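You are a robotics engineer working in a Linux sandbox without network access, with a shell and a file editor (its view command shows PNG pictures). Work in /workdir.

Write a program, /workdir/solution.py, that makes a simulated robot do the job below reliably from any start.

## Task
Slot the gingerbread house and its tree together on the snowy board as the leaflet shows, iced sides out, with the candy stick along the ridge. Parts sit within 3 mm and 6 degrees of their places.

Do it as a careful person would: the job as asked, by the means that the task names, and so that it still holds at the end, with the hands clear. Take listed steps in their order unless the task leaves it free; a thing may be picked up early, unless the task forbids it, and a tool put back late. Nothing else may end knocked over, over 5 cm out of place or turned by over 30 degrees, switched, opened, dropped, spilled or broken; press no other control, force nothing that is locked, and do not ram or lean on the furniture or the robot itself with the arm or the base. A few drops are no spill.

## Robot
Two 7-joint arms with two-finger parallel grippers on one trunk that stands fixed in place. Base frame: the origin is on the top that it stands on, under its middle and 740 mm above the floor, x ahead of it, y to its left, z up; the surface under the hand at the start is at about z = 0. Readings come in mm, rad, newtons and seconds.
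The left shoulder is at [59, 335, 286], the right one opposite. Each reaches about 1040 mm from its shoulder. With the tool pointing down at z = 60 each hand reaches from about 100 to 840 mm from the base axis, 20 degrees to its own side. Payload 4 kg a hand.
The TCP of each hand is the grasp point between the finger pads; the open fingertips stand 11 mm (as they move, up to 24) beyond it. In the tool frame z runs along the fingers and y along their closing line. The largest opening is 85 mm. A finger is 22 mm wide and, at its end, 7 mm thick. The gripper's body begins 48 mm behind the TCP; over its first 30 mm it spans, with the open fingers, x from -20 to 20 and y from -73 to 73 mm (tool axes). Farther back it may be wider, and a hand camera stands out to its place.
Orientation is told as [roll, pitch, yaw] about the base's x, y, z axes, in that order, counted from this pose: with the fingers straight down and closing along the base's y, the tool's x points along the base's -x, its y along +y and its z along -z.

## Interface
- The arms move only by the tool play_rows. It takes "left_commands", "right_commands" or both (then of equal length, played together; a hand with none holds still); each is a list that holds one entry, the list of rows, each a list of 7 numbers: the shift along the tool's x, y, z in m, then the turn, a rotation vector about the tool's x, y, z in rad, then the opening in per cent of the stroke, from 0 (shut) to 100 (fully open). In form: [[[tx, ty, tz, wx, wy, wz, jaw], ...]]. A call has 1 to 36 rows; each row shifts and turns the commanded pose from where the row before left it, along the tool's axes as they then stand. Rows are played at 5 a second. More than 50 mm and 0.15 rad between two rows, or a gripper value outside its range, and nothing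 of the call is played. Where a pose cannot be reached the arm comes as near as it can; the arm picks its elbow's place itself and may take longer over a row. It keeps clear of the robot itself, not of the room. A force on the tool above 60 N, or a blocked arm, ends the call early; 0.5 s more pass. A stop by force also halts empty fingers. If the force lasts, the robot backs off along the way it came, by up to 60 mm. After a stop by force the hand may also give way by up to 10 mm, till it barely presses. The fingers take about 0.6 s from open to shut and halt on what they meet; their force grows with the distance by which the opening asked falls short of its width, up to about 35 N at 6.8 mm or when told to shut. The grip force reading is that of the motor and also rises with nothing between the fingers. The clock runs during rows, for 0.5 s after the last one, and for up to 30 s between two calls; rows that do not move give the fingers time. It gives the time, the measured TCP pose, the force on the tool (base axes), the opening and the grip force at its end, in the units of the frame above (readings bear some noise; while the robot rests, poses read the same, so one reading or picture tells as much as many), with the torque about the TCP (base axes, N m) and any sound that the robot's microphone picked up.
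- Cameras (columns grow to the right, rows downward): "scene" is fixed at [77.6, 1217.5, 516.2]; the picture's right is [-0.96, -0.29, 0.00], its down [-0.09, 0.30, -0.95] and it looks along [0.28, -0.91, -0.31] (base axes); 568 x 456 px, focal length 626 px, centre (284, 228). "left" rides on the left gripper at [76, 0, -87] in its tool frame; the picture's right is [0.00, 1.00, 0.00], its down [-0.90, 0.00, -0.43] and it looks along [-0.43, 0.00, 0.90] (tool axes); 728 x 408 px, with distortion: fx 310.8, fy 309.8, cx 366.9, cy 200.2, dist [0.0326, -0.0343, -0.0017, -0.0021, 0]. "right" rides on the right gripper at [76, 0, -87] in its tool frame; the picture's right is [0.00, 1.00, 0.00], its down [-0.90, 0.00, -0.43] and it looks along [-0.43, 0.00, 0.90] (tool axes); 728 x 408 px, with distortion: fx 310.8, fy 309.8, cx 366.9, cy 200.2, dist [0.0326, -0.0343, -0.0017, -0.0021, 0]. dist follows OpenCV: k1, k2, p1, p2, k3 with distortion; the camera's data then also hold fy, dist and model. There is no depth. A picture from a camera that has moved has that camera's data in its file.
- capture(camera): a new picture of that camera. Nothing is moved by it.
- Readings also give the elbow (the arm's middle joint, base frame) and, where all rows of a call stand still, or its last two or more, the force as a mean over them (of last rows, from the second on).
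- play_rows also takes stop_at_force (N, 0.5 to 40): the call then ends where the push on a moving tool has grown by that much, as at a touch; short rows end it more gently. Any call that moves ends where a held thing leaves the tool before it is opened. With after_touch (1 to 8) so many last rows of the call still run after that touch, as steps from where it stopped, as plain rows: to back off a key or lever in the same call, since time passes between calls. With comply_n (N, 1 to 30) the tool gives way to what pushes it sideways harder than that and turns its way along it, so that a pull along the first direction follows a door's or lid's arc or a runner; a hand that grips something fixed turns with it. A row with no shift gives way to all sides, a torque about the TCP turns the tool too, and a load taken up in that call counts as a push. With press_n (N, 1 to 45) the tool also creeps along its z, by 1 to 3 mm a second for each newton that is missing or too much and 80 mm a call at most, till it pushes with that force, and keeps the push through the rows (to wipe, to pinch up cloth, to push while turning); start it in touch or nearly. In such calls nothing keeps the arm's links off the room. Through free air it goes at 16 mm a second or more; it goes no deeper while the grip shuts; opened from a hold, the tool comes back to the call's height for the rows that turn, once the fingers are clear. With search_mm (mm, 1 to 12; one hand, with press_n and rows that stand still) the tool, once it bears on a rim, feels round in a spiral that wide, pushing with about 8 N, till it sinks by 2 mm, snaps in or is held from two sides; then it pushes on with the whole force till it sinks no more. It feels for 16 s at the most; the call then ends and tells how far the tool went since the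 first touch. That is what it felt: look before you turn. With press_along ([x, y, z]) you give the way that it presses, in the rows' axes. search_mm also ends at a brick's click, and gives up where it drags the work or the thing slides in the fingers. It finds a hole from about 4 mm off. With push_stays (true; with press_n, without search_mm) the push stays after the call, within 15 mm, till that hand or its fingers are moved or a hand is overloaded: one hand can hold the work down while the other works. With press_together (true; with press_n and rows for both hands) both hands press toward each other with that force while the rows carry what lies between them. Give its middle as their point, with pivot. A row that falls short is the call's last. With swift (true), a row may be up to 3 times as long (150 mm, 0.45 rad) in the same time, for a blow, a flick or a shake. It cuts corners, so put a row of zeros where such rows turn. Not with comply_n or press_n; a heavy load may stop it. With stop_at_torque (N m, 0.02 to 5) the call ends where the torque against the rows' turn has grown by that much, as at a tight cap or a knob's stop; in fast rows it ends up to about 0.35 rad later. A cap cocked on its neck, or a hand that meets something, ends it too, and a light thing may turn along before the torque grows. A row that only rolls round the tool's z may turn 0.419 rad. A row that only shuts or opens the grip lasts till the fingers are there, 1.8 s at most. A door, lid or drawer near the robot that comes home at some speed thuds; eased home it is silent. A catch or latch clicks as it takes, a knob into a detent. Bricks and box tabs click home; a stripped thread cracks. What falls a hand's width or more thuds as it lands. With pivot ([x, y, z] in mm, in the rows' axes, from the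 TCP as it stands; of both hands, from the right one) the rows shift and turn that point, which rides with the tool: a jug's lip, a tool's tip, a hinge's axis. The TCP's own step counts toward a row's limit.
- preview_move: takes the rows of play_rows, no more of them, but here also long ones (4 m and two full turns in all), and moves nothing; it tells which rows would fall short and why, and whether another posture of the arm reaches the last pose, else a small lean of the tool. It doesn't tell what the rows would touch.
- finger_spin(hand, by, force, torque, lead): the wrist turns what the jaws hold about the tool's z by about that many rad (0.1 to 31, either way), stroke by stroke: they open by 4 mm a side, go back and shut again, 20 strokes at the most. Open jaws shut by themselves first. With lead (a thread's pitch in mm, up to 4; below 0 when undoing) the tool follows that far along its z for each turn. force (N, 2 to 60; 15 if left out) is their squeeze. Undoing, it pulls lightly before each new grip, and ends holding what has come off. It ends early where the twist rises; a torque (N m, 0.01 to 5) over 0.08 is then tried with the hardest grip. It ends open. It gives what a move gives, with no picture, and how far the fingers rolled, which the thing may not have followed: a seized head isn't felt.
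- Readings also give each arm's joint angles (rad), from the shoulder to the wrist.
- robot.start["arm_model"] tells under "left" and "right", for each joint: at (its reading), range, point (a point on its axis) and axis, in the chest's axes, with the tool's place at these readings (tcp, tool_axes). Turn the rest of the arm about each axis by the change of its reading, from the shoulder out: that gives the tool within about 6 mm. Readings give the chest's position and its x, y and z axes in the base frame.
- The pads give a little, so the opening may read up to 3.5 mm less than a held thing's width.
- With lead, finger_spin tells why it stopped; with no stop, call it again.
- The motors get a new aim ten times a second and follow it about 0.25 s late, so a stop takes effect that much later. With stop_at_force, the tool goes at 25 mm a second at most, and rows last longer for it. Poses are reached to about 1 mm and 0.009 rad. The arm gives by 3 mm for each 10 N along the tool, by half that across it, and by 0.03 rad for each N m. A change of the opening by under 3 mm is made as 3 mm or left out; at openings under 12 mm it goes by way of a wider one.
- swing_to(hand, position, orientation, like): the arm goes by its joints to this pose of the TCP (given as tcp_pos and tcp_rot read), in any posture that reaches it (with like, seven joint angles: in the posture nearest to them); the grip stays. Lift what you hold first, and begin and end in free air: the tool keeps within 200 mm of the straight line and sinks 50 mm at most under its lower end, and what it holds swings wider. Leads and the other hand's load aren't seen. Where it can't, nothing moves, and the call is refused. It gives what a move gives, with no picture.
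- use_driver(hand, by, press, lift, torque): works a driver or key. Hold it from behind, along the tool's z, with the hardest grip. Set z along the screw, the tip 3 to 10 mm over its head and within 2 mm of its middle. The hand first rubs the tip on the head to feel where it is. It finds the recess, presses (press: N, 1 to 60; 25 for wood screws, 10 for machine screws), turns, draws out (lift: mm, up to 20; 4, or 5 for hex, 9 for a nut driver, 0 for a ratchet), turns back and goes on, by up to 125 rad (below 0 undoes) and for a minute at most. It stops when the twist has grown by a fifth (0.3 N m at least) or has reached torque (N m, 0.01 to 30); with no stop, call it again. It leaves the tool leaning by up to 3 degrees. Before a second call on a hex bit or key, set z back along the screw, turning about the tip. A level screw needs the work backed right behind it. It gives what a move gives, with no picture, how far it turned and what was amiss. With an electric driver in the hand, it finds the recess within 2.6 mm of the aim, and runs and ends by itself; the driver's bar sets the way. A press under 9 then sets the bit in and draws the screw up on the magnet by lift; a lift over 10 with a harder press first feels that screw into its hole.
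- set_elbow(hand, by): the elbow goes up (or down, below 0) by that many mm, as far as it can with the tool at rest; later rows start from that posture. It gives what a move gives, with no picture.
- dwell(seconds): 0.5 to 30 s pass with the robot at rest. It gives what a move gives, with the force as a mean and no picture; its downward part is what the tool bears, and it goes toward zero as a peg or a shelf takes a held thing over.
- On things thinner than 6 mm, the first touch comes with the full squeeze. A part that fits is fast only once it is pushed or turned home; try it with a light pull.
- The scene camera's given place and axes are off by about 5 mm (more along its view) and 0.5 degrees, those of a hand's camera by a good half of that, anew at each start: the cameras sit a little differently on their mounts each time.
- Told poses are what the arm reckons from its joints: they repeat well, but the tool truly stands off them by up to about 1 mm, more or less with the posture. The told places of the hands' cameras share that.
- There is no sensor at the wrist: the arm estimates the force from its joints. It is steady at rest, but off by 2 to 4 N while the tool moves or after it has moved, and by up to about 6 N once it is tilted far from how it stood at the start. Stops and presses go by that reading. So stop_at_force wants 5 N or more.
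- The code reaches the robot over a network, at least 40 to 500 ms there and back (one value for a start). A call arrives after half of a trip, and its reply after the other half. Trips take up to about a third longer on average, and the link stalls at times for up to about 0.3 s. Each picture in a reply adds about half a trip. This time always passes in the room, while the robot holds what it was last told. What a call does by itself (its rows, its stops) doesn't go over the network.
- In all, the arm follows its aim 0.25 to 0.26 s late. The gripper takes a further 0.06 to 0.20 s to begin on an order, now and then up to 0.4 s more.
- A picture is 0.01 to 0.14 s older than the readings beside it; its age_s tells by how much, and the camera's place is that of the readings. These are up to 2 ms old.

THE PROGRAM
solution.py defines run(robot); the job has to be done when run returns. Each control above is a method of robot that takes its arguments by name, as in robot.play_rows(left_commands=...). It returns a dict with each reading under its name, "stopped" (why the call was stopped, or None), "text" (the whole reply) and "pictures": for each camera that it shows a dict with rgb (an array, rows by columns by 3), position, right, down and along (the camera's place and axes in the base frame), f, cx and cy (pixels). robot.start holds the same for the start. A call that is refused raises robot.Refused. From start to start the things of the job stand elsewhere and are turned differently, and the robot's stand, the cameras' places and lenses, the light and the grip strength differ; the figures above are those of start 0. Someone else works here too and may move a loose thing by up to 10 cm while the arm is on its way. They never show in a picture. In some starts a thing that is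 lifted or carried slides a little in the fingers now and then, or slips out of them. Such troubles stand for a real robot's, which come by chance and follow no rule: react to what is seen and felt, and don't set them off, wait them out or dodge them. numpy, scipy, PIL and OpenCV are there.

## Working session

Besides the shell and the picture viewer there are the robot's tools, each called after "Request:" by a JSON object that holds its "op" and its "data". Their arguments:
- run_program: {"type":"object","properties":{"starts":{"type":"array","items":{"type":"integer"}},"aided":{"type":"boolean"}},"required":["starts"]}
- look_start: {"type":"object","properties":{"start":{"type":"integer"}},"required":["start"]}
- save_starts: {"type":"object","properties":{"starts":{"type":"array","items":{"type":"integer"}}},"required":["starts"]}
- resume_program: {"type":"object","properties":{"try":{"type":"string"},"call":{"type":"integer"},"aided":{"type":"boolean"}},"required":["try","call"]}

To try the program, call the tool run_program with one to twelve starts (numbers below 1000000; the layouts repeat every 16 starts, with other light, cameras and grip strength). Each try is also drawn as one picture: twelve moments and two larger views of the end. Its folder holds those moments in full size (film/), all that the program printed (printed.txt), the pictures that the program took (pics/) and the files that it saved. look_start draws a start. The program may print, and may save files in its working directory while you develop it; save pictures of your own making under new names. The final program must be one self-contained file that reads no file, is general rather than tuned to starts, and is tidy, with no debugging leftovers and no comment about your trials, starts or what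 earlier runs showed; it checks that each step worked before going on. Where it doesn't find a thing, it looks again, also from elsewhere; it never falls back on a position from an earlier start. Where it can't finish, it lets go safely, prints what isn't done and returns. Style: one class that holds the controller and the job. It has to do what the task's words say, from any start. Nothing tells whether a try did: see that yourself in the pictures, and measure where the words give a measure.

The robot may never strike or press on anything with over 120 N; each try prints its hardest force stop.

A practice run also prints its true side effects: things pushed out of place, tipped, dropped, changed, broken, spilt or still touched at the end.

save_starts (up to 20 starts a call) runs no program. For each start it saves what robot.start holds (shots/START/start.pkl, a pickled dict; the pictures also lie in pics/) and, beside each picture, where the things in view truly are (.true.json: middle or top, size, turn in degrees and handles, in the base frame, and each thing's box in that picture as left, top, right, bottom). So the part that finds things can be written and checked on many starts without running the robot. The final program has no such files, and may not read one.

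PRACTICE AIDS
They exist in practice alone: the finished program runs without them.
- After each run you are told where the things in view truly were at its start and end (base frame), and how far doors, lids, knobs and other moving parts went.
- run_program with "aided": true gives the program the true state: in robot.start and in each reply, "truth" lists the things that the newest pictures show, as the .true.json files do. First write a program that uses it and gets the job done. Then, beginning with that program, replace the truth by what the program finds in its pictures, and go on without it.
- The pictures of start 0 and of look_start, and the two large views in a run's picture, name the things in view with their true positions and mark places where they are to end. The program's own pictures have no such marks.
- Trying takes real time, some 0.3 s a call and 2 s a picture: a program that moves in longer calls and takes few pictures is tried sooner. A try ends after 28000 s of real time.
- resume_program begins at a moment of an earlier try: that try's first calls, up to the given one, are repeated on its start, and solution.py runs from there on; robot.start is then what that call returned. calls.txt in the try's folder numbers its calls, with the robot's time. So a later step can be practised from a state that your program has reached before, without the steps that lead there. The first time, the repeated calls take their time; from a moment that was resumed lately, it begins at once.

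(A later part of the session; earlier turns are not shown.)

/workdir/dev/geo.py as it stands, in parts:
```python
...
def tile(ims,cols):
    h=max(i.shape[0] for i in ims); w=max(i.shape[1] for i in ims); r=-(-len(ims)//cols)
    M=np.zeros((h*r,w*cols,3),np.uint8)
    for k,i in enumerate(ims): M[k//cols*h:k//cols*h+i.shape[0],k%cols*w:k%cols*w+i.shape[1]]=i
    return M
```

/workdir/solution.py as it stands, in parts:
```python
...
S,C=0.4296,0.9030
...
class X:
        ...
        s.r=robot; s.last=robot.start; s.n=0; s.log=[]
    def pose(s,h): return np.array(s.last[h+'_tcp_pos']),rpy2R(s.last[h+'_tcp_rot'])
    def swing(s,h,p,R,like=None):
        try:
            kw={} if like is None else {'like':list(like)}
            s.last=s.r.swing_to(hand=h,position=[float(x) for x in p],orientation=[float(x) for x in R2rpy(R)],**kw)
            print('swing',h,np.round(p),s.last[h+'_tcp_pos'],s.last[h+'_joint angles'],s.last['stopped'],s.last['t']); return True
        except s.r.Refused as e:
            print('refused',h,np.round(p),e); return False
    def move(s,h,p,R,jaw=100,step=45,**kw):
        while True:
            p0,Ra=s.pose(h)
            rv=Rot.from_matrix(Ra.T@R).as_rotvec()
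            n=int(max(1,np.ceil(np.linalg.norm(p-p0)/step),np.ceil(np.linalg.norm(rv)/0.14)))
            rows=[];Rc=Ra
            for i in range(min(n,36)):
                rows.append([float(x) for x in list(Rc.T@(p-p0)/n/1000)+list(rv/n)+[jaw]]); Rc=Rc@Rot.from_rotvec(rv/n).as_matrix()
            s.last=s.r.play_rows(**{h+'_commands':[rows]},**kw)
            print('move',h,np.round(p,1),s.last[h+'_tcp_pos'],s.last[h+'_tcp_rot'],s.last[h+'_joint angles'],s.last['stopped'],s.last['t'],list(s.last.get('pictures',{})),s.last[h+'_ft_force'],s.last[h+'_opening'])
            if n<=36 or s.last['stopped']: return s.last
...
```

View /tmp/m.png

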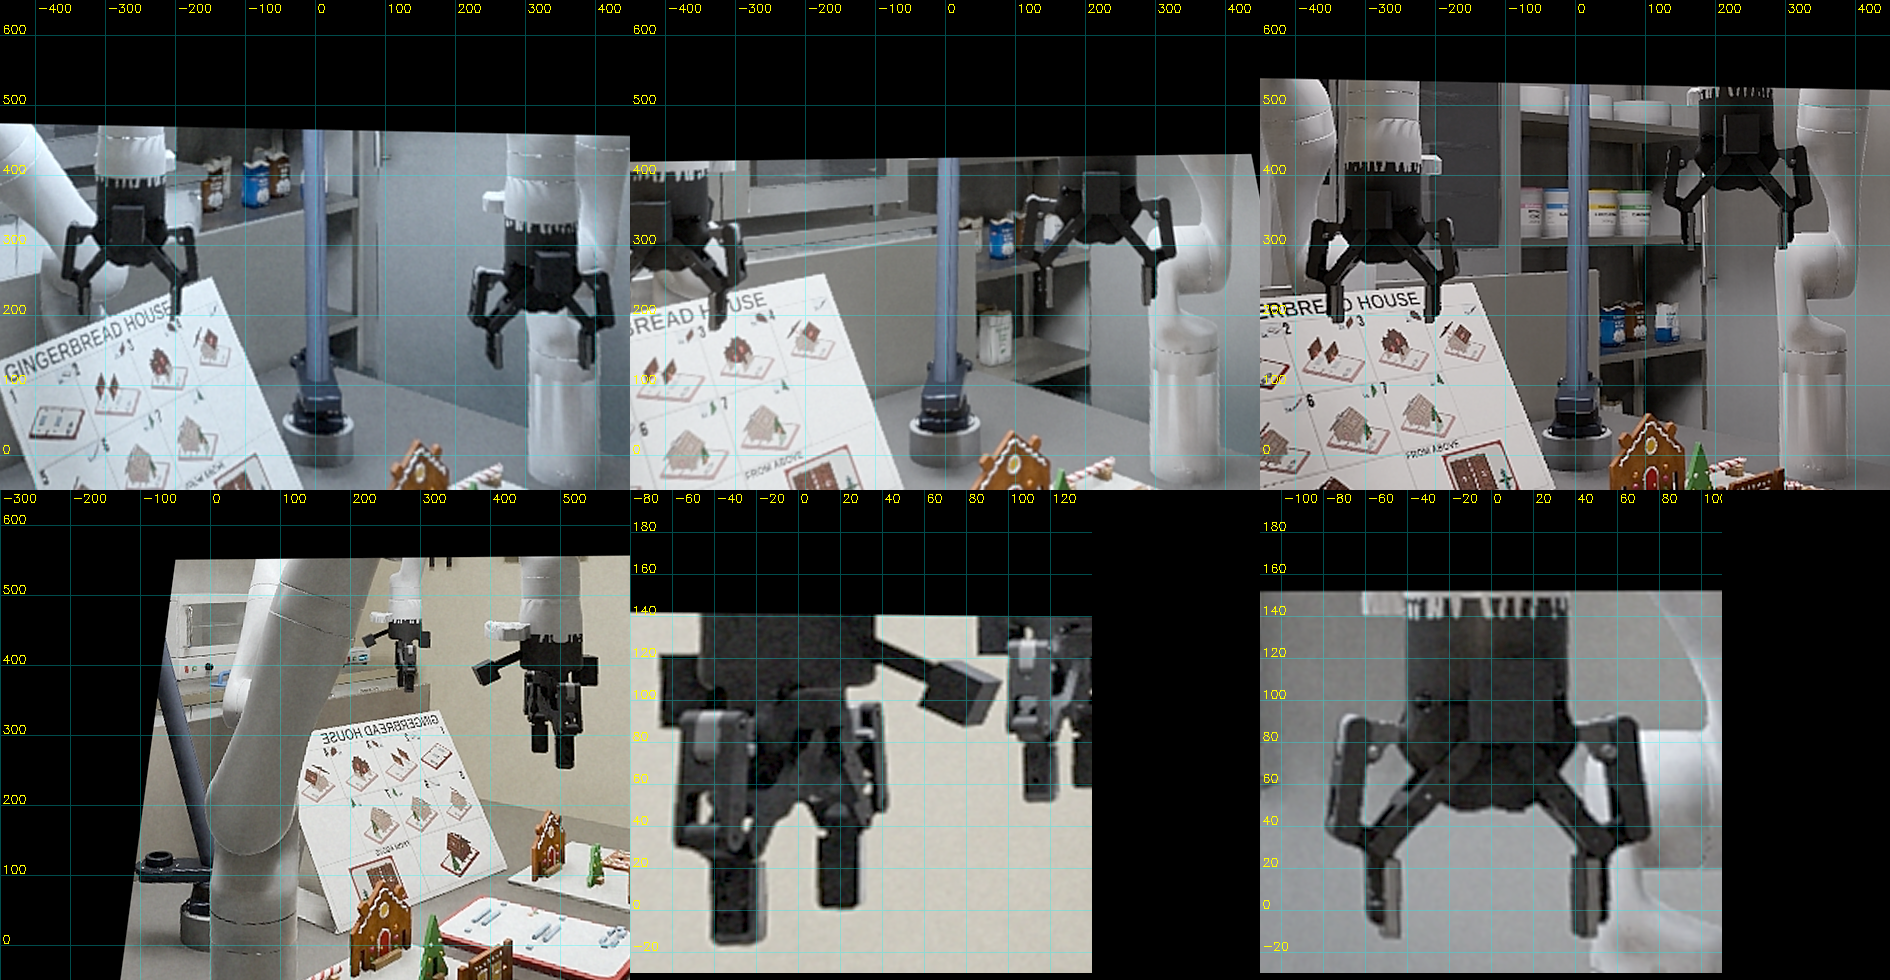

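```bash
mkdir -p /workdir/src && cd /workdir && cat > src/a_head.py <<'E'
"""Builds the slot-together gingerbread house and its tree on the snowy board.

Lengths are in mm and angles in rad; a pose is a 4 x 4 matrix.  Parts are found by fitting their
outlines to the pictures of the hand cameras, and are slotted in under a guard on the force.
"""
from types import SimpleNamespace as Record

import cv2
import numpy as np
from scipy.spatial.transform import Rotation

HANDS = ("left", "right")
X, Y, Z = np.eye(3)
DOWN = np.diag([-1.0, 1.0, -1.0, 1.0])       # the tool's axes with the fingers straight down
DEG = np.pi / 180


# ---------------------------------------------------------------------------------- poses

def shift(x=0.0, y=0.0, z=0.0):
    pose = np.eye(4)
    pose[:3, 3] = x, y, z
    return pose


def turn(rotation_vector):
    pose = np.eye(4)
    pose[:3, :3] = cv2.Rodrigues(np.asarray(rotation_vector, float))[0]
    return pose


def inverse(pose):
    return np.linalg.inv(pose)


def apply(pose, points):
    return points @ pose[:3, :3].T + pose[:3, 3]


def rotation_vector(pose):
    return Rotation.from_matrix(pose[..., :3, :3]).as_rotvec()


def offset(six):
    """The pose with this shift (three numbers) and rotation vector (three more)."""
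    return shift(*six[:3]) @ turn(six[3:])


def difference(a, b):
    """The six numbers that lead from pose a to pose b, in the axes of a."""
    step = inverse(a) @ b
    return np.r_[step[:3, 3], rotation_vector(step)]


def norm(vectors):
    return np.linalg.norm(vectors, axis=-1)


def unit(vectors):
    return vectors / np.maximum(norm(vectors), 1e-9)[..., None]


def wrap(angle):
    return (angle + np.pi) % (2 * np.pi) - np.pi


def at_height(pose, z):
    return shift(z=z - pose[2, 3]) @ pose


def tool_coordinates(pose):
    """A tool pose as position, lean (a level rotation vector) and heading."""
    axis = np.cross(-Z, pose[:3, 2])
    lean = unit(axis) * np.arctan2(norm(axis), -pose[2, 2])
    upright = turn(-lean) @ pose @ DOWN
    return np.r_[pose[:3, 3], lean[:2], np.arctan2(upright[1, 0], upright[0, 0])]


def tool_poses(coordinates):
    """The poses of many such coordinates."""
    rows = coordinates.reshape(-1, 6)
    turns = (Rotation.from_rotvec(np.c_[rows[:, 3:5], np.zeros(len(rows))])
             * Rotation.from_rotvec(rows[:, 5:] * Z))
    poses = np.tile(np.eye(4), (len(rows), 1, 1))
    poses[:, :3, :3] = turns.as_matrix() @ DOWN[:3, :3]
    poses[:, :3, 3] = rows[:, :3]
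    return poses.reshape(coordinates.shape[:-1] + (4, 4))
E
cat > src/b_shapes.py <<'E'


# ---------------------------------------------------------------------------------- shapes
# A shape is a list of prisms.  An upright plate has x along it and z up from the middle of its
# foot; its iced face looks along -y.  A roof has z out of its iced face and y along the ridge.

THICK = 7.0
SLOT = 4.3                                   # half a slot's width
PITCH = 40 * DEG                             # of the roof
PEAK = 108.9                                 # of a gable, over its foot
PEG = 47.0                                   # from the peak to a peg's middle, along the slope
SNOW = 14.0                                  # the top of the snowy board
TRAY = 8.0                                   # the top of the boards that the parts come on
UPRIGHT = turn(X * np.pi / 2)
ALONG_X = turn(Y * np.pi / 2)


def prism(outline, thickness, frame, colour=None, role="body", spacing=3.0):
    """An outline (counter-clockwise) drawn out to both sides of the x-y plane of a frame.

    Its role is "body", or "mark" for icing and holes, which show on a body of the given colour.
    Points along its edges are kept with the normals of the two faces that meet there.
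    """
    corners = np.array(outline, float)
    sides = np.roll(corners, -1, 0) - corners
    along = np.c_[unit(sides), np.zeros(len(sides))]
    out = np.cross(along, Z)
    edges = []
    for i, length in enumerate(norm(sides)):
        start, count = np.r_[corners[i], 0], max(1, round(length / spacing))
        for cap in (1, -1) if thickness else (1,):
            for part in (np.arange(count) + 0.5) / count:
                point = start + along[i] * length * part + Z * cap * thickness / 2
                edges.append((point, along[i], Z * cap, out[i]))
        if thickness and np.cross(along[i - 1], along[i])[2] > 0.01:
            count = max(2, round(thickness / spacing))
            for part in (np.arange(count) + 0.5) / count - 0.5:
                edges.append((start + Z * thickness * part, Z, out[i - 1], out[i]))
    edges = np.array(edges) @ frame[:3, :3].T
    edges[:, 0] += frame[:3, 3]
    hull = apply(frame, np.vstack([np.c_[corners, np.full(len(corners), cap * thickness / 2)]
                                   for cap in (1, -1)]))
    return Record(corners=corners, sides=sides, half=thickness / 2, frame=frame, colour=colour,
                  role=role, edges=edges, hull=hull)


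def box(x, y):
    return [(x, -y), (x, y), (-x, y), (-x, -y)]


def disc(radius, corners=12):
    angles = np.arange(corners) * 2 * np.pi / corners
    return radius * np.c_[np.cos(angles), np.sin(angles)]


def rounded_box(x, y, radius):
    return [(sx * (x - radius) + radius * np.cos(a), sy * (y - radius) + radius * np.sin(a))
            for k, (sx, sy) in enumerate([(1, 1), (-1, 1), (-1, -1), (1, -1)])
            for a in (k + np.linspace(0, 1, 7)) * np.pi / 2]


def mirrored(right_half):
    return right_half + [(-x, z) for x, z in right_half[::-1] if x]


def slot(x, mouth, end):
    """A slot with a bevelled mouth, as an outline passes it from left to right."""
    neck = mouth + np.sign(end - mouth) * 5
    return [(x - SLOT - 2.5, mouth), (x - SLOT, neck), (x - SLOT, end),
            (x + SLOT, end), (x + SLOT, neck), (x + SLOT + 2.5, mouth)]


def on_slope(down, out):
    """The point of a gable so far down its slope and so far out from it."""
    return (down * np.cos(PITCH) + out * np.sin(PITCH),
            PEAK - down * np.sin(PITCH) + out * np.cos(PITCH))


def make_shapes():
    peg = [on_slope(PEG + down, out)
           for down, out in [(8, 0), (8, 7), (5, 12), (-5, 12), (-8, 7), (-8, 0)]]
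    boughs = [(30, 0), (30, 9), (19.4, 26), (24.6, 26), (13.6, 47), (17.5, 47)]
    plates = {
        "wall": ("brown", [(58, 0), (58, 60)] + slot(40, 60, 30)[::-1]),
        "gable": ("brown", slot(45, 0, 30.5) + [(63, 0), (63, 56)] + peg + [(0, PEAK)]),
        "short tree": ("green", boughs + [(10.2, 64)] + slot(0, 64, 32)[:2:-1]),
        "tall tree": ("green", slot(0, 0, 32.5)[3:] + boughs + [(0.8, 86)]),
    }
    shapes = {kind: [prism(mirrored(half), THICK, UPRIGHT, colour, spacing=2.5)]
              for kind, (colour, half) in plates.items()}
    shapes["roof"] = [prism(box(46, 62), THICK, shift(z=THICK / 2), "brown"),
                      prism(disc(11, 24), 13, shift(z=13.5))]
    shapes["roof"] += [prism(disc(3.5, 8), 0, shift(x, y, THICK + 0.7), "brown", "mark")
                       for x in (-28, 28) for y in (-48, -24, 0, 24, 48)]
    shapes["candy"] = [prism(disc(5, 16), 110, ALONG_X, "red")]
    shapes["board"] = [prism(box(130, 90), SNOW, shift(z=SNOW / 2), "red", spacing=6),
                       prism(rounded_box(123.5, 83.5, 21), 0, shift(z=SNOW + 0.2), "red", "mark", 6)]
    rails = [(x + side, 0, 56, UPRIGHT) for x in (-81, 9) for side in (-8.1, 8.1)]
    rails += [(x, y, 8, ALONG_X) for x in (-81, 9) for y in (-63, 63)]
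    rails += [(88 + side, -40 + y, 19, UPRIGHT) for side in (-8.1, 8.1) for y in (-18.5, 18.5)]
    rails += [(88, -40 + y, 10, ALONG_X) for y in (-35, 35)]
    shapes["board"] += [prism(disc(4), length, shift(x, y, SNOW + 4) @ way, "blue", spacing=5)
                        for x, y, length, way in rails]
    return shapes


def make_places():
    """Where the leaflet puts the parts, in the frame of the snowy board and in its order."""
    house, tree = shift(-36, 0, SNOW), shift(88, -40, SNOW)
    both = [house, house @ turn(Z * np.pi)]
    x, z = on_slope(PEG, 0)
    return {
        "wall": [side @ shift(45) @ turn(Z * np.pi / 2) for side in both],
        "gable": [side @ shift(y=-40) for side in both],
        "roof": [side @ shift(x, 0, z) @ turn(Y * PITCH) for side in both],
        "candy": [house @ shift(z=PEAK + 5) @ turn(Z * np.pi / 2)],
        "short tree": [tree @ turn(Z * np.pi / 2)],
        "tall tree": [tree],
    }


SHAPES = make_shapes()
PLACES = make_places()
PLATES = ("wall", "gable", "short tree", "tall tree")
HULLS = {kind: np.vstack([p.hull for p in shape]) for kind, shape in SHAPES.items()}
EITHER_WAY = {kind: [np.eye(4)] + [turn(Z * np.pi)] * (kind not in ("wall", "gable", "board"))
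              for kind in SHAPES}


def outline_distance(solid, flat):
    """How far points of a prism's own plane lie outside its outline; below 0 inside."""
    rel = flat[:, None] - solid.corners
    part = np.clip((rel * solid.sides).sum(-1) / (solid.sides ** 2).sum(-1), 0, 1)
    distance = norm(rel - part[..., None] * solid.sides).min(1)
    height = rel[..., 1] / np.where(solid.sides[:, 1] == 0, 1e-9, solid.sides[:, 1])
    crossings = (height >= 0) & (height < 1) & (rel[..., 0] < height * solid.sides[:, 0])
    return np.where(crossings.sum(1) % 2, -distance, distance)


def distance_to(shape, pose, points):
    """How far points lie from the bodies of a shape; below 0 inside."""
    nearest = np.full(len(points), np.inf)
    for solid in shape:
        if solid.role == "body":
            local = apply(inverse(pose @ solid.frame), points)
            apart = np.c_[outline_distance(solid, local[:, :2]), abs(local[:, 2]) - solid.half]
            nearest = np.minimum(nearest, norm(np.maximum(apart, 0)) + np.minimum(apart.max(1), 0))
    return nearest
E
cat > src/d_arm.py <<'E'


# ---------------------------------------------------------------------------------- arm and hand

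TIP = 24.0                                   # the fingertips of a nearly shut hand, beyond the TCP
WRIST = 310.0                                # from the TCP back to the wrist
REACH = 715.0                                # from the shoulder to the wrist, at the most
ROW_SHIFT, ROW_TURN = 48.0, 0.145            # the longest row
OVER_ALL = 345.0                             # a TCP this high clears the leaflet


def fingertip(opening):
    return min(TIP, np.sqrt(57.0 ** 2 - (opening / 2 - 5) ** 2) - 32)


def hand_balls(opening):
    """Balls (x, y, z, radius in the tool's frame) that fill the hand and its camera."""
    inner, tip = opening / 2, fingertip(opening)
    finger = [(x, inner + 3.5, tip - 3.5, 3.5) for x in (-6, 6)]
    finger += [(x, inner + 5, tip - back, 5) for x in (-6, 6) for back in (11, 20, 30)]
    finger += [(x, inner + y, tip - back, r) for x in (-7, 7) for y, back, r in [(12, 46, 12), (22, 54, 12)]]
    finger += [(0, 42 + inner / 3, -75, 20)]
    body = [(0, 0, -70, 26), (0, 0, -100, 42), (0, 0, -140, 44), (0, 0, -190, 48), (0, 0, -250, 50),
            (82, 0, -101, 23), (55, 0, -118, 14), (-48, 0, -104, 22), (52, 0, -155, 28)]
    return np.array(finger + [(x, -y, z, r) for x, y, z, r in finger] + body, float)


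def make_arm(start, hand):
    model, axes = start["arm_model"][hand], np.array(start["chest axes"])
    points = np.array(model["point"]) @ axes + start["chest position"]
    tool = shift(*(np.array(model["tcp"]) @ axes + start["chest position"]))
    tool[:3, :3] = (np.array(model["tool_axes"]) @ axes).T
    spin = unit(np.array(model["axis"]) @ axes)
    return Record(at=np.array(model["at"]), limits=np.array(model["range"]), points=points, spin=spin,
                  cross=np.cross(np.eye(3), spin[:, None]), tool=tool, shoulder=points[1])


def forward(arm, joints):
    """For many sets of joint angles: tool poses, a point of each joint's axis, and the axes."""
    turned, moved = np.tile(np.eye(3), (len(joints), 1, 1)), np.zeros((len(joints), 3))
    points, axes = [], []
    for i, angle in enumerate((joints - arm.at).T[..., None, None]):
        points.append(turned @ arm.points[i] + moved)
        axes.append(turned @ arm.spin[i])
        turned = turned @ (np.eye(3) + np.sin(angle) * arm.cross[i]
                           + (1 - np.cos(angle)) * (arm.cross[i] @ arm.cross[i]))
        moved = points[-1] - turned @ arm.points[i]
    poses = np.tile(np.eye(4), (len(joints), 1, 1))
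    poses[:, :3, :3], poses[:, :3, 3] = turned, moved
    return poses @ arm.tool, np.stack(points, 1), np.stack(axes, 1)


def follow(arm, joints, goals, rounds=2):
    """Brings many arms toward their goals by the least joint motion, as the controller does."""
    for _ in range(rounds):
        poses, points, axes = forward(arm, joints)
        miss = np.c_[(goals - poses)[:, :3, 3] / 300,
                     np.cross(poses[:, :3, :3], goals[:, :3, :3], axis=1).sum(2) / 2]
        slope = np.concatenate([np.cross(axes, poses[:, None, :3, 3] - points) / 300, axes], 2)
        square = slope.transpose(0, 2, 1) @ slope + 2e-3 * np.eye(6)
        joints = joints + (slope @ np.linalg.solve(square, miss[..., None]))[..., 0]
    return joints, norm(miss), points


def segment_distance(points, start, end):
    part = np.clip((points - start) @ (end - start) / ((end - start) @ (end - start)), 0, 1)
    return norm(points - start - part[..., None] * (end - start))
E
```

```text
(no output)
```

```bash
cd /workdir && cat > src/e_class.py <<'E'


# ---------------------------------------------------------------------------------- the job

PARKED = {"left": (330, 560, OVER_ALL), "right": (330, -560, OVER_ALL)}
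GRIP_HEIGHT = {"wall": 52, "gable": 94, "short tree": 56, "tall tree": 90.5}     # of the TCP
OPENING = {"roof": 46.0, "candy": 28.0, **dict.fromkeys(PLATES, 30.0)}
WIDTH = {"roof": 22.0, "candy": 10.0, **dict.fromkeys(PLATES, THICK)}
CONTACTS = {"wall": (8,), "gable": (60, 30), "short tree": (8,), "tall tree": (64, 32),
            "roof": (12,), "candy": (4,)}    # how far short of home a part may first catch
STAND_OFF = {"wall": 24, "gable": 74, "short tree": 24, "tall tree": 78, "roof": 60, "candy": 35}


def standard_grips(kind):
    """Ways to hold a part: the tool's pose in the part's frame, and a cost for being awkward."""
    grips = []
    for heading in (0, np.pi):
        for lean in (0, -20 * DEG, 20 * DEG):
            if kind == "roof":
                skews, point, depth = (0, -25 * DEG, 25 * DEG), 15 + 7 * abs(lean), TIP - 6
            elif kind == "candy":
                skews, point, depth = (0,), 4 * abs(lean), TIP - 3.5
            else:
                skews, point, depth = (0,), GRIP_HEIGHT[kind] - 12 + 10 * abs(lean), 12
            for skew in skews:
                grip = shift(z=point) @ turn(Z * (heading + skew)) @ DOWN @ turn(Y * lean) @ shift(z=-depth)
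                grips.append((grip, abs(lean) * (8 if kind == "roof" else 40) + abs(skew) * 5))
    return grips


class HouseBuilder:
    def __init__(self, robot):
        self.robot = robot
        self.now = robot.start
        self.arms = {hand: make_arm(robot.start, hand) for hand in HANDS}
        self.aim = {hand: self.tool(hand) for hand in HANDS}
        self.jaw = dict.fromkeys(HANDS, 100.0)
        self.parked = set()
        self.board = None
        self.parts = []
        self.held = None

    # ------------------------------------------------------------------------------ moving

    def tool(self, hand):
        rolled = turn(Rotation.from_euler("xyz", self.now[hand + "_tcp_rot"]).as_rotvec())
        return shift(*self.now[hand + "_tcp_pos"]) @ rolled @ DOWN

    def joints(self, hand):
        return np.array(self.now[hand + "_joint angles"])

    def rows(self, hand, steps):
        """Rows from the hand's aim through steps of (pose, opening or None, longest shift)."""
        rows = []
        for goal, opening, stride in steps:
            if opening is not None:
                self.jaw[hand] = min(100.0, opening / 0.85)
            start, whole = self.aim[hand], difference(self.aim[hand], goal)
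            count = int(np.ceil(max(norm(whole[:3]) / stride, norm(whole[3:]) / ROW_TURN, 0.5)))
            for k in range(1, count + 1):
                pose = start @ offset(whole * k / count)
                row = difference(self.aim[hand], pose) * np.repeat([0.001, 1], 3)
                rows.append((np.round(row, 7).tolist() + [self.jaw[hand]], pose))
                self.aim[hand] = pose
        return rows

    def play(self, steps, **options):
        """Plays the steps of one or both hands, and tells whether they ran to their end."""
        rows = {hand: self.rows(hand, steps[hand]) for hand in steps}
        length = max(map(len, rows.values()))
        for hand, own in rows.items():
            own += [([0.0] * 6 + [self.jaw[hand]], self.aim[hand])] * (length - len(own))
        for first in range(0, length, 36):
            commands = {hand + "_commands": [[row for row, _ in own[first:first + 36]]]
                        for hand, own in rows.items()}
            self.now = self.robot.play_rows(**commands, **options)
            if self.now["stopped"]:
                for hand in rows:
                    self.aim[hand] = self.tool(hand)
                return False
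        arrived = True
        for hand in rows:
            miss = difference(self.aim[hand], self.tool(hand))
            near = norm(miss[:3]) < 4 and norm(miss[3:]) < 0.03
            if not (options and near):
                self.aim[hand] = self.aim[hand] @ offset(miss * (0.25 if near else 1))
            arrived &= near
        return arrived

    def ceiling(self, hand, poses):
        """The greatest height at which the arm still reaches each of these tool poses."""
        shoulder = self.arms[hand].shoulder
        wrist = poses[..., :3, 3] - WRIST * poses[..., :3, 2] - shoulder
        return poses[..., 2, 3] - wrist[..., 2] + np.sqrt(np.maximum(REACH ** 2 - norm(wrist[..., :2]) ** 2, 0))

    def strain(self, hand, joints, points, poses):
        """A cost for each posture: for joints near their ends, a low arm and the robot in the way."""
        arm = self.arms[hand]
        margin = np.minimum(joints - arm.limits[:, 0], arm.limits[:, 1] - joints)
        cost = (np.maximum(1 - margin / 0.3, 0) ** 2 * [10, 10, 10, 25, 10, 20, 6]).sum(1)
        cost += 8 * np.maximum(1 - abs(joints[:, 5]) / 0.3, 0)
        links = np.stack([points[:, 2], points[:, 3], (points[:, 3] + points[:, 5]) / 2], 1)
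        cost += np.maximum(345 - points[:, 2, 2], 0) + np.maximum(345 - points[:, 3, 2], 0)
        balls = np.array([(0, 0, -10, 30), (82, 0, -101, 26), (0, 0, -90, 60), (0, 0, -170, 60), (0, 0, -290, 52)])
        centres = np.concatenate([balls[:, :3] @ poses[:, :3, :3].transpose(0, 2, 1)
                                  + poses[:, None, :3, 3], links], 1)
        radii = np.r_[balls[:, 3], 48, 48, 48]
        other = HANDS[1 - HANDS.index(hand)]
        foot = self.arms[other].shoulder * [1, 1, 0]
        rods = [(0 * Z, 100 * Z, 50), (100 * Z, np.array([-190, 0, 850]), 20),
                (foot, foot + 700 * Z, 55), (np.array(PARKED[other]), np.array(PARKED[other]) + WRIST * Z, 90)]
        gap = np.min([segment_distance(centres, a, b) - radii - r for a, b, r in rods], (0, 2))
        own = segment_distance(centres[:, :5], arm.shoulder * [1, 1, 0], arm.shoulder) - radii[:5] - 52
        return cost + (np.maximum(35 - np.minimum(gap, own.min(1)), 0) / 5) ** 2

    def rehearse(self, hand, paths, counts):
        """Costs (about seconds) of many paths of tool coordinates, so many steps to each leg."""
        joints = np.tile(self.joints(hand), (len(paths), 1))
        cost = np.zeros(len(paths))
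        for leg, count in enumerate(counts):
            start, span = paths[:, leg], paths[:, leg + 1] - paths[:, leg]
            cost += np.maximum(norm(span[:, :3]) / ROW_SHIFT, norm(span[:, 3:]) / ROW_TURN) / 5
            worst = np.zeros(len(paths))
            for k in range(1, count + 1):
                goals = tool_poses(start + span * k / count)
                joints, miss, points = follow(self.arms[hand], joints, goals, 4 if k == count else 2)
                worst = np.maximum(worst, self.strain(hand, joints, points, goals))
            cost += worst + 5000 * np.maximum(miss - 0.005, 0)
        return cost

    @staticmethod
    def windings(start, goal):
        """The goal's coordinates, for turning there from the start one way round or the other."""
        short = wrap(goal[5] - start[5])
        return [np.r_[goal[:5], start[5] + angle] for angle in (short, short - np.copysign(2 * np.pi, short))]

    def things(self):
        return [thing for thing in [self.board] + self.parts if thing and thing is not self.held]

    def clear_heights(self, hand, poses):
        """For each tool pose, the height at which the hand and its load pass over what is there."""
        balls = hand_balls(self.jaw[hand] * 0.85)
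        if self.held:
            rim = apply(self.held.in_hand, SHAPES[self.held.kind][0].edges[::4, 0])
            balls = np.vstack([balls, np.c_[rim, np.zeros(len(rim))]])
        reach = balls[:, :3] @ poses[:, :3, :3].transpose(0, 2, 1)
        spots = reach[..., :2] + poses[:, None, :2, 3]
        ground = np.full(spots.shape[:2], 24.0)
        for thing in self.things():
            hull = apply(thing.pose, HULLS[thing.kind])
            middle, size, angle = cv2.minAreaRect(hull[:, :2].astype(np.float32))
            local = abs((spots - middle) @ turn(Z * angle * DEG)[:2, :2]) - np.array(size) / 2
            over = norm(np.maximum(local, 0)) < balls[:, 3] + 22
            ground[over] = np.maximum(ground[over], hull[:, 2].max())
        return (ground + balls[:, 3] - reach[..., 2]).max(1) + 14

    def route(self, hand, goal, start=None, height=0.0):
        """Steps that take the hand to a pose, over all that stands between."""
        first = tool_coordinates(self.aim[hand] if start is None else start)
        ends = self.windings(first, tool_coordinates(goal))
        last = ends[np.argmin(self.rehearse(hand, np.array([[first, end] for end in ends]), [10]))]
        span = last - first
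        count = int(max(norm(span[:2]) / ROW_SHIFT, norm(span[3:]) / ROW_TURN)) + 1
        fine = tool_poses(first + span * np.linspace(0, 1, 3 * count + 1)[:, None])
        need = np.maximum(self.clear_heights(hand, fine), np.minimum(height, self.ceiling(hand, fine)))
        need = np.maximum(need, np.minimum(fine[:, 2, 3], self.ceiling(hand, fine)))
        need = np.minimum(np.maximum.accumulate(need), np.maximum.accumulate(need[::-1])[::-1])
        need = np.maximum(need, np.maximum(np.r_[need[1:], 0], np.r_[0, need[:-1]]) - 8)
        poses = [at_height(pose, z) for pose, z in zip(fine[::3], need[::3])]
        if need[0] < first[2] + 10:
            poses = poses[1:]
        if need[-1] < last[2] + 10:
            poses = poses[:-1]
        return [(pose, None, ROW_SHIFT + 1.5) for pose in poses + [goal]]

    def travel(self, hand, goal, opening=None, before=(), height=0.0):
        """Moves through free air, after some first steps; tells whether the hand got there."""
        if hand in self.parked:
            self.parked.discard(hand)
            height = OVER_ALL
        steps = self.route(hand, goal, before[-1][0] if before else None, height)
        steps[0] = (steps[0][0], opening, steps[0][2])
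        if self.play({hand: list(before) + steps}):
            return True
        return not self.now["stopped"] and self.play({hand: [(goal, None, ROW_SHIFT)]})

    def parking(self, hand):
        """The steps to the hand's place of rest, where it keeps its heading relative to the arm."""
        shoulder, here = self.arms[hand].shoulder, tool_coordinates(self.aim[hand])
        bearings = [np.arctan2(*(np.array(spot[:2]) - shoulder[:2])[::-1]) for spot in (here, PARKED[hand])]
        heading = here[5] + wrap(bearings[1] - bearings[0])
        return self.route(hand, tool_poses(np.r_[PARKED[hand], 0, 0, heading]), height=OVER_ALL)

    def make_way_for(self, hand):
        other = HANDS[1 - HANDS.index(hand)]
        if other not in self.parked:
            self.play({other: self.parking(other)})
            self.parked.add(other)

    def unwind(self, hand):
        """Brings an arm whose shoulder is turned backward into the usual posture, high up."""
        arm, joints = self.arms[hand], self.joints(hand)
        if joints[1] > 0 or abs(joints[0]) < 1.5:
            return
        goal = at_height(self.aim[hand], OVER_ALL + 60)
        self.play({hand: [(goal, None, ROW_SHIFT)]})
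        like = self.joints(hand) * [1, -1, 1, 1, 1, 1, 1]
        like[[0, 2]] = wrap(like[[0, 2]] + np.pi)
        self.now = self.robot.swing_to(
            hand=hand, position=goal[:3, 3].tolist(), like=np.clip(like, *arm.limits.T).tolist(),
            orientation=Rotation.from_matrix((goal @ DOWN)[:3, :3]).as_euler("xyz").tolist())
        self.aim[hand] = self.tool(hand)

    # ------------------------------------------------------------------------------ planning

    def hand_gap(self, pose, opening, part):
        """The least distance of the hand, at this pose, from the table and all things but one."""
        balls = hand_balls(opening)
        centres = apply(pose, balls[:, :3])
        gaps = [distance_to(SHAPES[thing.kind][:2], thing.pose, centres) for thing in self.things()
                if thing is not part and norm(thing.pose[:3, 3] - pose[:3, 3]) < 300]
        return (np.min(gaps + [centres[:, 2]], 0) - balls[:, 3]).min()

    def open_places(self, kind):
        taken = [part.place for part in self.parts if part.kind == kind]
        return [index for index in range(len(PLACES[kind])) if index not in taken]

    def choose(self, kind):
        """The easiest way to take a loose part of this kind to a place, minding the part after it."""
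        loose = [part for part in self.parts if part.kind == kind and part.place is None]
        places, plans = self.open_places(kind), []
        for hand in HANDS:
            here, own, paths = tool_coordinates(self.aim[hand]), [], []
            for part in loose:
                for grip, awkward in standard_grips(kind):
                    pick = part.pose @ grip
                    if self.ceiling(hand, pick) <= pick[2, 3]:
                        continue
                    for place in places:
                        for way in EITHER_WAY[kind]:
                            put = self.board.pose @ PLACES[kind][place] @ way @ grip
                            if self.ceiling(hand, put) <= put[2, 3]:
                                continue
                            cost = awkward + 6 * (hand in self.parked) + 5 * (kind == "roof" and put[2, 0] < 0)
                            for there in self.windings(here, tool_coordinates(pick)):
                                for home in self.windings(there, tool_coordinates(put)):
                                    up = [np.r_[spot[:2], spot[2] + 100, spot[3:]] for spot in (there, home)]
                                    paths.append([here, up[0], there, up[0], up[1], home])
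                                    own.append(Record(hand=hand, part=part, grip=grip, place=place, way=way,
                                                      pick=pick, put=put, cost=cost))
            if own:
                for plan, cost in zip(own, self.rehearse(hand, np.array(paths), [6, 1, 1, 6, 1])):
                    plan.cost += cost
            plans += own
        best = {}
        for plan in sorted(plans, key=lambda plan: plan.cost):
            key = (id(plan.part), plan.place)
            if key not in best and plan.cost < 400 and min(
                    self.hand_gap(pose, OPENING[kind], plan.part) for pose in (plan.pick, plan.put)) > -1.5:
                best[key] = plan

        def with_next(plan):
            rest = [other.cost for other in best.values()
                    if other.part is not plan.part and other.place != plan.place]
            return plan.cost + 0.95 * min(rest, default=500)

        return min(best.values(), key=with_next, default=None)
E
cat > dev/aided.py <<'E'

    # ------------------------------------------------------------------------------ aided
    def truth_pose(self,t,kind):
        c=np.array(t['centre']); yaw=t['yaw']*DEG
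        if kind=='candy': return shift(*c)@turn(Z*(yaw+np.pi/2))
        return shift(c[0],c[1],t['foot_top_z'][0])@turn(Z*yaw)
    def take_truth(self,truth):
        names={'snowy cake board':'board','gingerbread side wall':'wall','gingerbread gable':'gable','gingerbread roof':'roof','short biscuit tree':'short tree','tall biscuit tree':'tall tree','candy stick':'candy'}
        for t in truth:
            k=names.get(t['name'])
            if not k: continue
            P=self.truth_pose(t,k)
            if k=='board':
                if self.board is None: self.board=Record(kind='board',pose=P)
                self.board.pose=P; continue
            if t['centre'][2]>70 or norm(np.array(t['centre'][:2])-self.board.pose[:2,3])<120 if self.board else False: continue
            same=[p for p in self.parts if p.kind==k]
            near=[p for p in same if norm(p.pose[:2,3]-P[:2,3])<130]
            if near:
                if near[0].place is None and near[0] is not self.held:
                    if norm(near[0].pose[:2,3]-P[:2,3])>3: print('MOVED',k,near[0].pose[:3,3].round(),t)
                    near[0].pose=P
            elif len(same)<len(PLACES[k]): self.parts.append(Record(kind=k,pose=P,place=None))
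    def snap(self,hand,tag):
        r=self.robot.capture(camera=hand)
        LOG.append(dict(tag=tag,hand=hand,pic=r['pictures'][hand],truth=r['truth'],tool=self.tool(hand),opening=self.now[hand+'_opening'],t=self.now['t']))
        self.take_truth(r['truth']); return r['truth']
    def say(self,hand,tag):
        print(f"{self.now['t']:.1f} {tag} {hand} {self.now[hand+'_tcp_pos']} q{np.round(self.joints(hand),2).tolist()} f{self.now[hand+'_ft_force']} o{self.now[hand+'_opening']} {self.now['stopped'] or ''}"[:330], [l for l in self.now['text'].split('\n') if 'reach' in l or 'sound' in l or 'hear' in l or 'short' in l])
    def survey(self):
        self.take_truth(self.robot.start['truth'])
        for h in HANDS: self.unwind(h); self.say(h,'unwound')
        for x,lean in ((300,15),(520,5)):
            steps={h:self.route(h,shift(x,s*200,OVER_ALL)@turn(Y*lean*DEG)@DOWN,height=OVER_ALL) for h,s in zip(HANDS,(1,-1))}
            self.play(steps)
            for h in HANDS: self.say(h,'survey'); self.snap(h,'survey')
    def rel(self,truth,hand):
        T=self.tool(hand)
        for t in truth:
            if norm(np.array(t['centre'])-T[:3,3])<70 and 'board' not in t['name']:
                print('    near:',t['name'],'in tool',apply(inverse(T),np.array(t['centre'])).round(1),'in board',apply(inverse(self.board.pose),np.array(t['centre'])).round(1),'yaw',round(t['yaw']-np.degrees(np.arctan2(self.board.pose[1,0],self.board.pose[0,0]))),'tilt',t['tilt'])
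    def place_one(self,kind):
        t0=time.process_time(); plan=self.choose(kind); print('PLAN',kind,plan and (plan.hand,plan.place,round(plan.cost,1),tool_coordinates(plan.grip).round(2).tolist()),round(time.process_time()-t0,2))
        if not plan: return False
        hand,part=plan.hand,plan.part
        self.make_way_for(hand)
        top=apply(part.pose,HULLS[kind])[:,2].max()
        for tag in ('high','low'):
            pick=part.pose@plan.grip
            z=max(top+TIP+14,170 if tag=='high' else 85)
            look=pick@shift(z=-(z-pick[2,3])/-pick[2,2])
            if tag=='high': self.travel(hand,look,OPENING[kind])
            else: self.play({hand:[(look,None,40)]})
            self.say(hand,tag); self.snap(hand,kind+' '+tag)
        pick=part.pose@plan.grip
        self.play({hand:[(pick@shift(z=-(look[2,3]-pick[2,3]-5)),None,5),(pick,None,5)]},stop_at_force=8); self.say(hand,'down')
        self.play({hand:[(self.aim[hand],0,5)]}); self.say(hand,'shut'); self.rel(self.snap(hand,kind+' shut'),hand)
        part.in_hand=inverse(self.tool(hand))@part.pose; self.held=part
        def goal(): return self.board.pose@PLACES[kind][plan.place]@plan.way
        out=goal()[:3,2]
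        self.travel(hand,shift(*(out*STAND_OFF[kind]))@goal()@inverse(part.in_hand),before=[(shift(z=22)@self.aim[hand],None,11)])
        self.say(hand,'carried'); self.rel(self.snap(hand,kind+' carried'),hand)
        if self.now['stopped'] or self.now[hand+'_opening']<2:
            print(self.now['text']); self.robot.dwell(seconds=1); r=self.robot.capture(camera='scene'); print(r['truth']); self.snap(hand,'dropped')
            part.place=plan.place; self.held=None; self.play({hand:[(at_height(self.aim[hand],200),40,40)]}); self.snap(hand,'dropped'); return True
        put=goal()@inverse(part.in_hand)
        at=lambda d: shift(*(out*d))@put
        steps=[]
        if kind in ('roof','candy'): self.play({hand:[(at(CONTACTS[kind][0]+12),None,20)]}); self.rel(self.snap(hand,kind+' near'),hand)
        for d in CONTACTS[kind]: steps+=[(at(d+3),None,5),(at(d-3),None,3)]
        steps+=[(at(3),None,5)]*(CONTACTS[kind][-1]>8)+[(at(-3),None,2)]
        self.play({hand:steps},stop_at_force=7); self.say(hand,'in'); print('    left',((self.tool(hand)-put)[:3,3]@out).round(1))
        self.held=None; part.place=plan.place; part.pose=goal()
        a=self.aim[hand]
        self.play({hand:[(a,OPENING[kind],5),(a@shift(z=-30),None,15),(shift(z=25)@a@shift(z=-50),None,40)]}); self.say(hand,'out'); tr=self.snap(hand,kind+' out')
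        for t in tr:
            c=apply(inverse(self.board.pose),np.array(t['centre']))
            if abs(c[0])<130 and abs(c[1])<90 and 'board' not in t['name']: print('      on board',t['name'],c.round(1),round(t['yaw']-np.degrees(np.arctan2(self.board.pose[1,0],self.board.pose[0,0]))),t['tilt'])
        print('      board',self.board.pose[:3,3],round(np.degrees(np.arctan2(self.board.pose[1,0],self.board.pose[0,0]))))
        return True
    def build(self):
        self.survey()
        for kind in PLACES:
            for _ in PLACES[kind]: self.place_one(kind)

import time,pickle
LOG=[]
def run(robot):
    try: HouseBuilder(robot).build()
    finally: pickle.dump(LOG,open('log.pkl','wb'))
E
cat src/a_head.py src/b_shapes.py src/d_arm.py src/e_class.py dev/aided.py > solution.py
cat > dev/fake.py <<'E'
# kinematic stand-in for the robot: checks plans offline (truth only)
import sys,pickle,json,numpy as np,importlib.util
spec=importlib.util.spec_from_file_location('S','/workdir/solution.py'); S=importlib.util.module_from_spec(spec); spec.loader.exec_module(S)
class Fake:
    Refused=ValueError
    def __init__(s,n):
        s.start=pickle.load(open(f'/workdir/shots/{n}/start.pkl','rb')); seen={}
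        for c in ['scene','left','right']:
            for t in json.load(open(f'/workdir/shots/{n}/pics/000_{c}.true.json'))['things']: seen[(t['name'],tuple(t['centre']))]=t
        s.start['truth']=list(seen.values()); s.now=dict(s.start); s.arms={h:S.make_arm(s.start,h) for h in S.HANDS}
        s.q={h:np.array(s.start[h+'_joint angles']) for h in S.HANDS}; s.cmd={h:S.forward(s.arms[h],s.q[h][None])[0][0] for h in S.HANDS}; s.minm=9;s.minz=999
    def rep(s):
        s.now=dict(s.now); s.now['text']=''
        for h in S.HANDS:
            T=S.forward(s.arms[h],s.q[h][None])[0][0]
            s.now[h+'_tcp_pos']=T[:3,3].round(1).tolist(); s.now[h+'_tcp_rot']=S.Rotation.from_matrix((T@S.DOWN)[:3,:3]).as_euler('xyz').tolist(); s.now[h+'_joint angles']=s.q[h].tolist()
        return s.now
    def play_rows(s,**kw):
        for h in S.HANDS:
            if h+'_commands' in kw:
                rows=kw[h+'_commands'][0]; assert len(rows)<=36
                for r in rows:
                    assert S.norm(np.array(r[:3]))<=0.05 and S.norm(np.array(r[3:6]))<=0.15,r
                    s.cmd[h]=s.cmd[h]@S.offset(np.array(r[:6])*np.repeat([1000,1],3))
                    q,m,p=S.follow(s.arms[h],s.q[h][None],s.cmd[h][None],5); s.q[h]=q[0]
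                    mm=np.minimum(q[0]-s.arms[h].limits[:,0],s.arms[h].limits[:,1]-q[0]); 
                    if mm.min()<s.minm: s.minm=mm.min(); s.minj=mm.argmin()+1
                    s.minz=min(s.minz,p[0,2,2])
                s.now[h+'_opening']=max(6,rows[-1][6]*.85)
        s.now['t']+=len(rows)*.2+.7; return s.rep()
    def swing_to(s,hand,position,orientation,like):
        s.cmd[hand]=S.shift(*position)@S.turn(S.Rotation.from_euler('xyz',orientation).as_rotvec())@S.DOWN
        s.q[hand]=S.follow(s.arms[hand],np.array([like]),s.cmd[hand][None],9)[0][0]; return s.rep()
    def capture(s,camera): s.now['t']+=.4; return dict(pictures={camera:None},truth=[])
if __name__=='__main__':
    import io,contextlib
    for n in map(int,sys.argv[1:]):
        f=Fake(n); b=io.StringIO()
        with contextlib.redirect_stdout(b): S.HouseBuilder(f).build()
        L=[l for l in b.getvalue().split('\n') if l.startswith('PLAN')]
        print(n,'t',round(f.now['t']),'margin',round(f.minm,2),f.minj,'minz',round(f.minz),' '.join((lambda p:f"{p[0][0]}{p[2]}/{np.degrees(np.hypot(*p[3][3:5])):.0f}" if p else 'NONE')(eval(l[l.find('('):l.rfind(')')+1].replace('np.float64','')) if '(' in l else None) for l in L), 'cpu',max(float(l.split()[-1]) for l in L))
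E
python3 dev/fake.py 0 1 2 3 4 5 6 7 8 9 10 11 12 13 14 15
```

```text
0 t 192 margin -0.7 7 minz 360 l6.9/0 l21.0/20 l5.3/0 l19.8/20 l19.2/20 r39.2/20 r9.7/0 r3.4/0 r4.5/0 cpu 0.26
1 t 177 margin 0.15 7 minz 388 r3.3/0 r7.1/0 r3.9/0 r6.4/0 r10.2/20 r9.1/20 r8.9/0 r3.1/0 r4.3/0 cpu 0.26
2 t 179 margin 0.19 7 minz 348 r4.4/0 r5.7/0 r4.3/0 r6.8/0 r4.4/0 r7.6/0 r5.4/0 r5.3/0 r4.0/0 cpu 0.28
3 t 181 margin 0.2 7 minz 353 l4.0/0 l6.2/0 l4.0/0 l5.6/0 l7.5/20 l8.8/20 l4.7/0 l3.0/0 l4.4/0 cpu 0.23
4 t 176 margin 0.08 6 minz 367 r4.2/0 r6.7/0 r4.2/0 r5.6/0 r9.6/20 r19.6/20 r4.9/0 r3.2/0 r4.5/0 cpu 0.2
5 t 176 margin 0.19 7 minz 357 r4.4/0 r6.7/0 r4.1/0 r7.9/0 r4.6/0 r12.6/20 r18.9/20 r3.2/0 r4.5/0 cpu 0.25
6 t 180 margin 0.22 7 minz 359 r4.4/0 r5.6/0 r4.4/0 r6.8/0 r5.8/0 r9.7/20 r7.6/0 r5.4/0 r4.0/0 cpu 0.18
7 t 176 margin 0.21 7 minz 377 r4.7/0 r5.2/0 r4.3/0 r6.7/0 r5.8/0 r9.8/20 r5.6/0 r5.2/0 r4.0/0 cpu 0.22
8 t 182 margin 0.15 4 minz 360 r4.1/0 r6.2/0 r3.9/0 r5.6/0 r9.5/20 l21.1/20 r26.4/20 r3.3/0 r3.9/0 cpu 0.26
9 t 178 margin 0.2 7 minz 354 r4.5/0 r5.4/0 r4.2/0 r6.9/0 r5.6/0 r7.6/0 r5.6/0 r5.3/0 r4.0/0 cpu 0.28
10 t 176 margin 0.21 7 minz 363 r4.4/0 r5.6/0 r4.3/0 r6.8/0 r3.9/0 r7.0/0 r4.7/0 r5.3/0 r4.0/0 cpu 0.23
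11 t 180 margin 0.18 6 minz 345 r5.1/0 r5.6/0 r4.3/0 r6.9/0 r4.4/0 r6.7/0 r7.9/0 r5.2/0 r4.1/0 cpu 0.3
12 t 188 margin -0.37 4 minz 315 r4.1/0 r6.8/0 r4.0/0 r6.0/0 r8.5/20 l20.0/20 r12.1/0 r3.2/0 r4.4/0 cpu 0.29
13 t 187 margin 0.1 6 minz 379 r4.1/0 r6.5/0 r4.2/0 r5.6/0 r8.4/20 l27.1/20 r12.2/0 r3.6/0 r4.5/0 cpu 0.26
14 t 177 margin 0.2 7 minz 372 r4.4/0 r5.6/0 r4.2/0 r6.6/0 r4.0/0 r7.1/0 r4.7/0 r5.3/0 r3.9/0 cpu 0.27
15 t 181 margin 0.21 7 minz 373 r4.6/0 r5.6/0 r4.4/0 r6.7/0 r4.3/0 r7.8/0 r7.9/0 r5.5/0 r3.9/0 cpu 0.29
```

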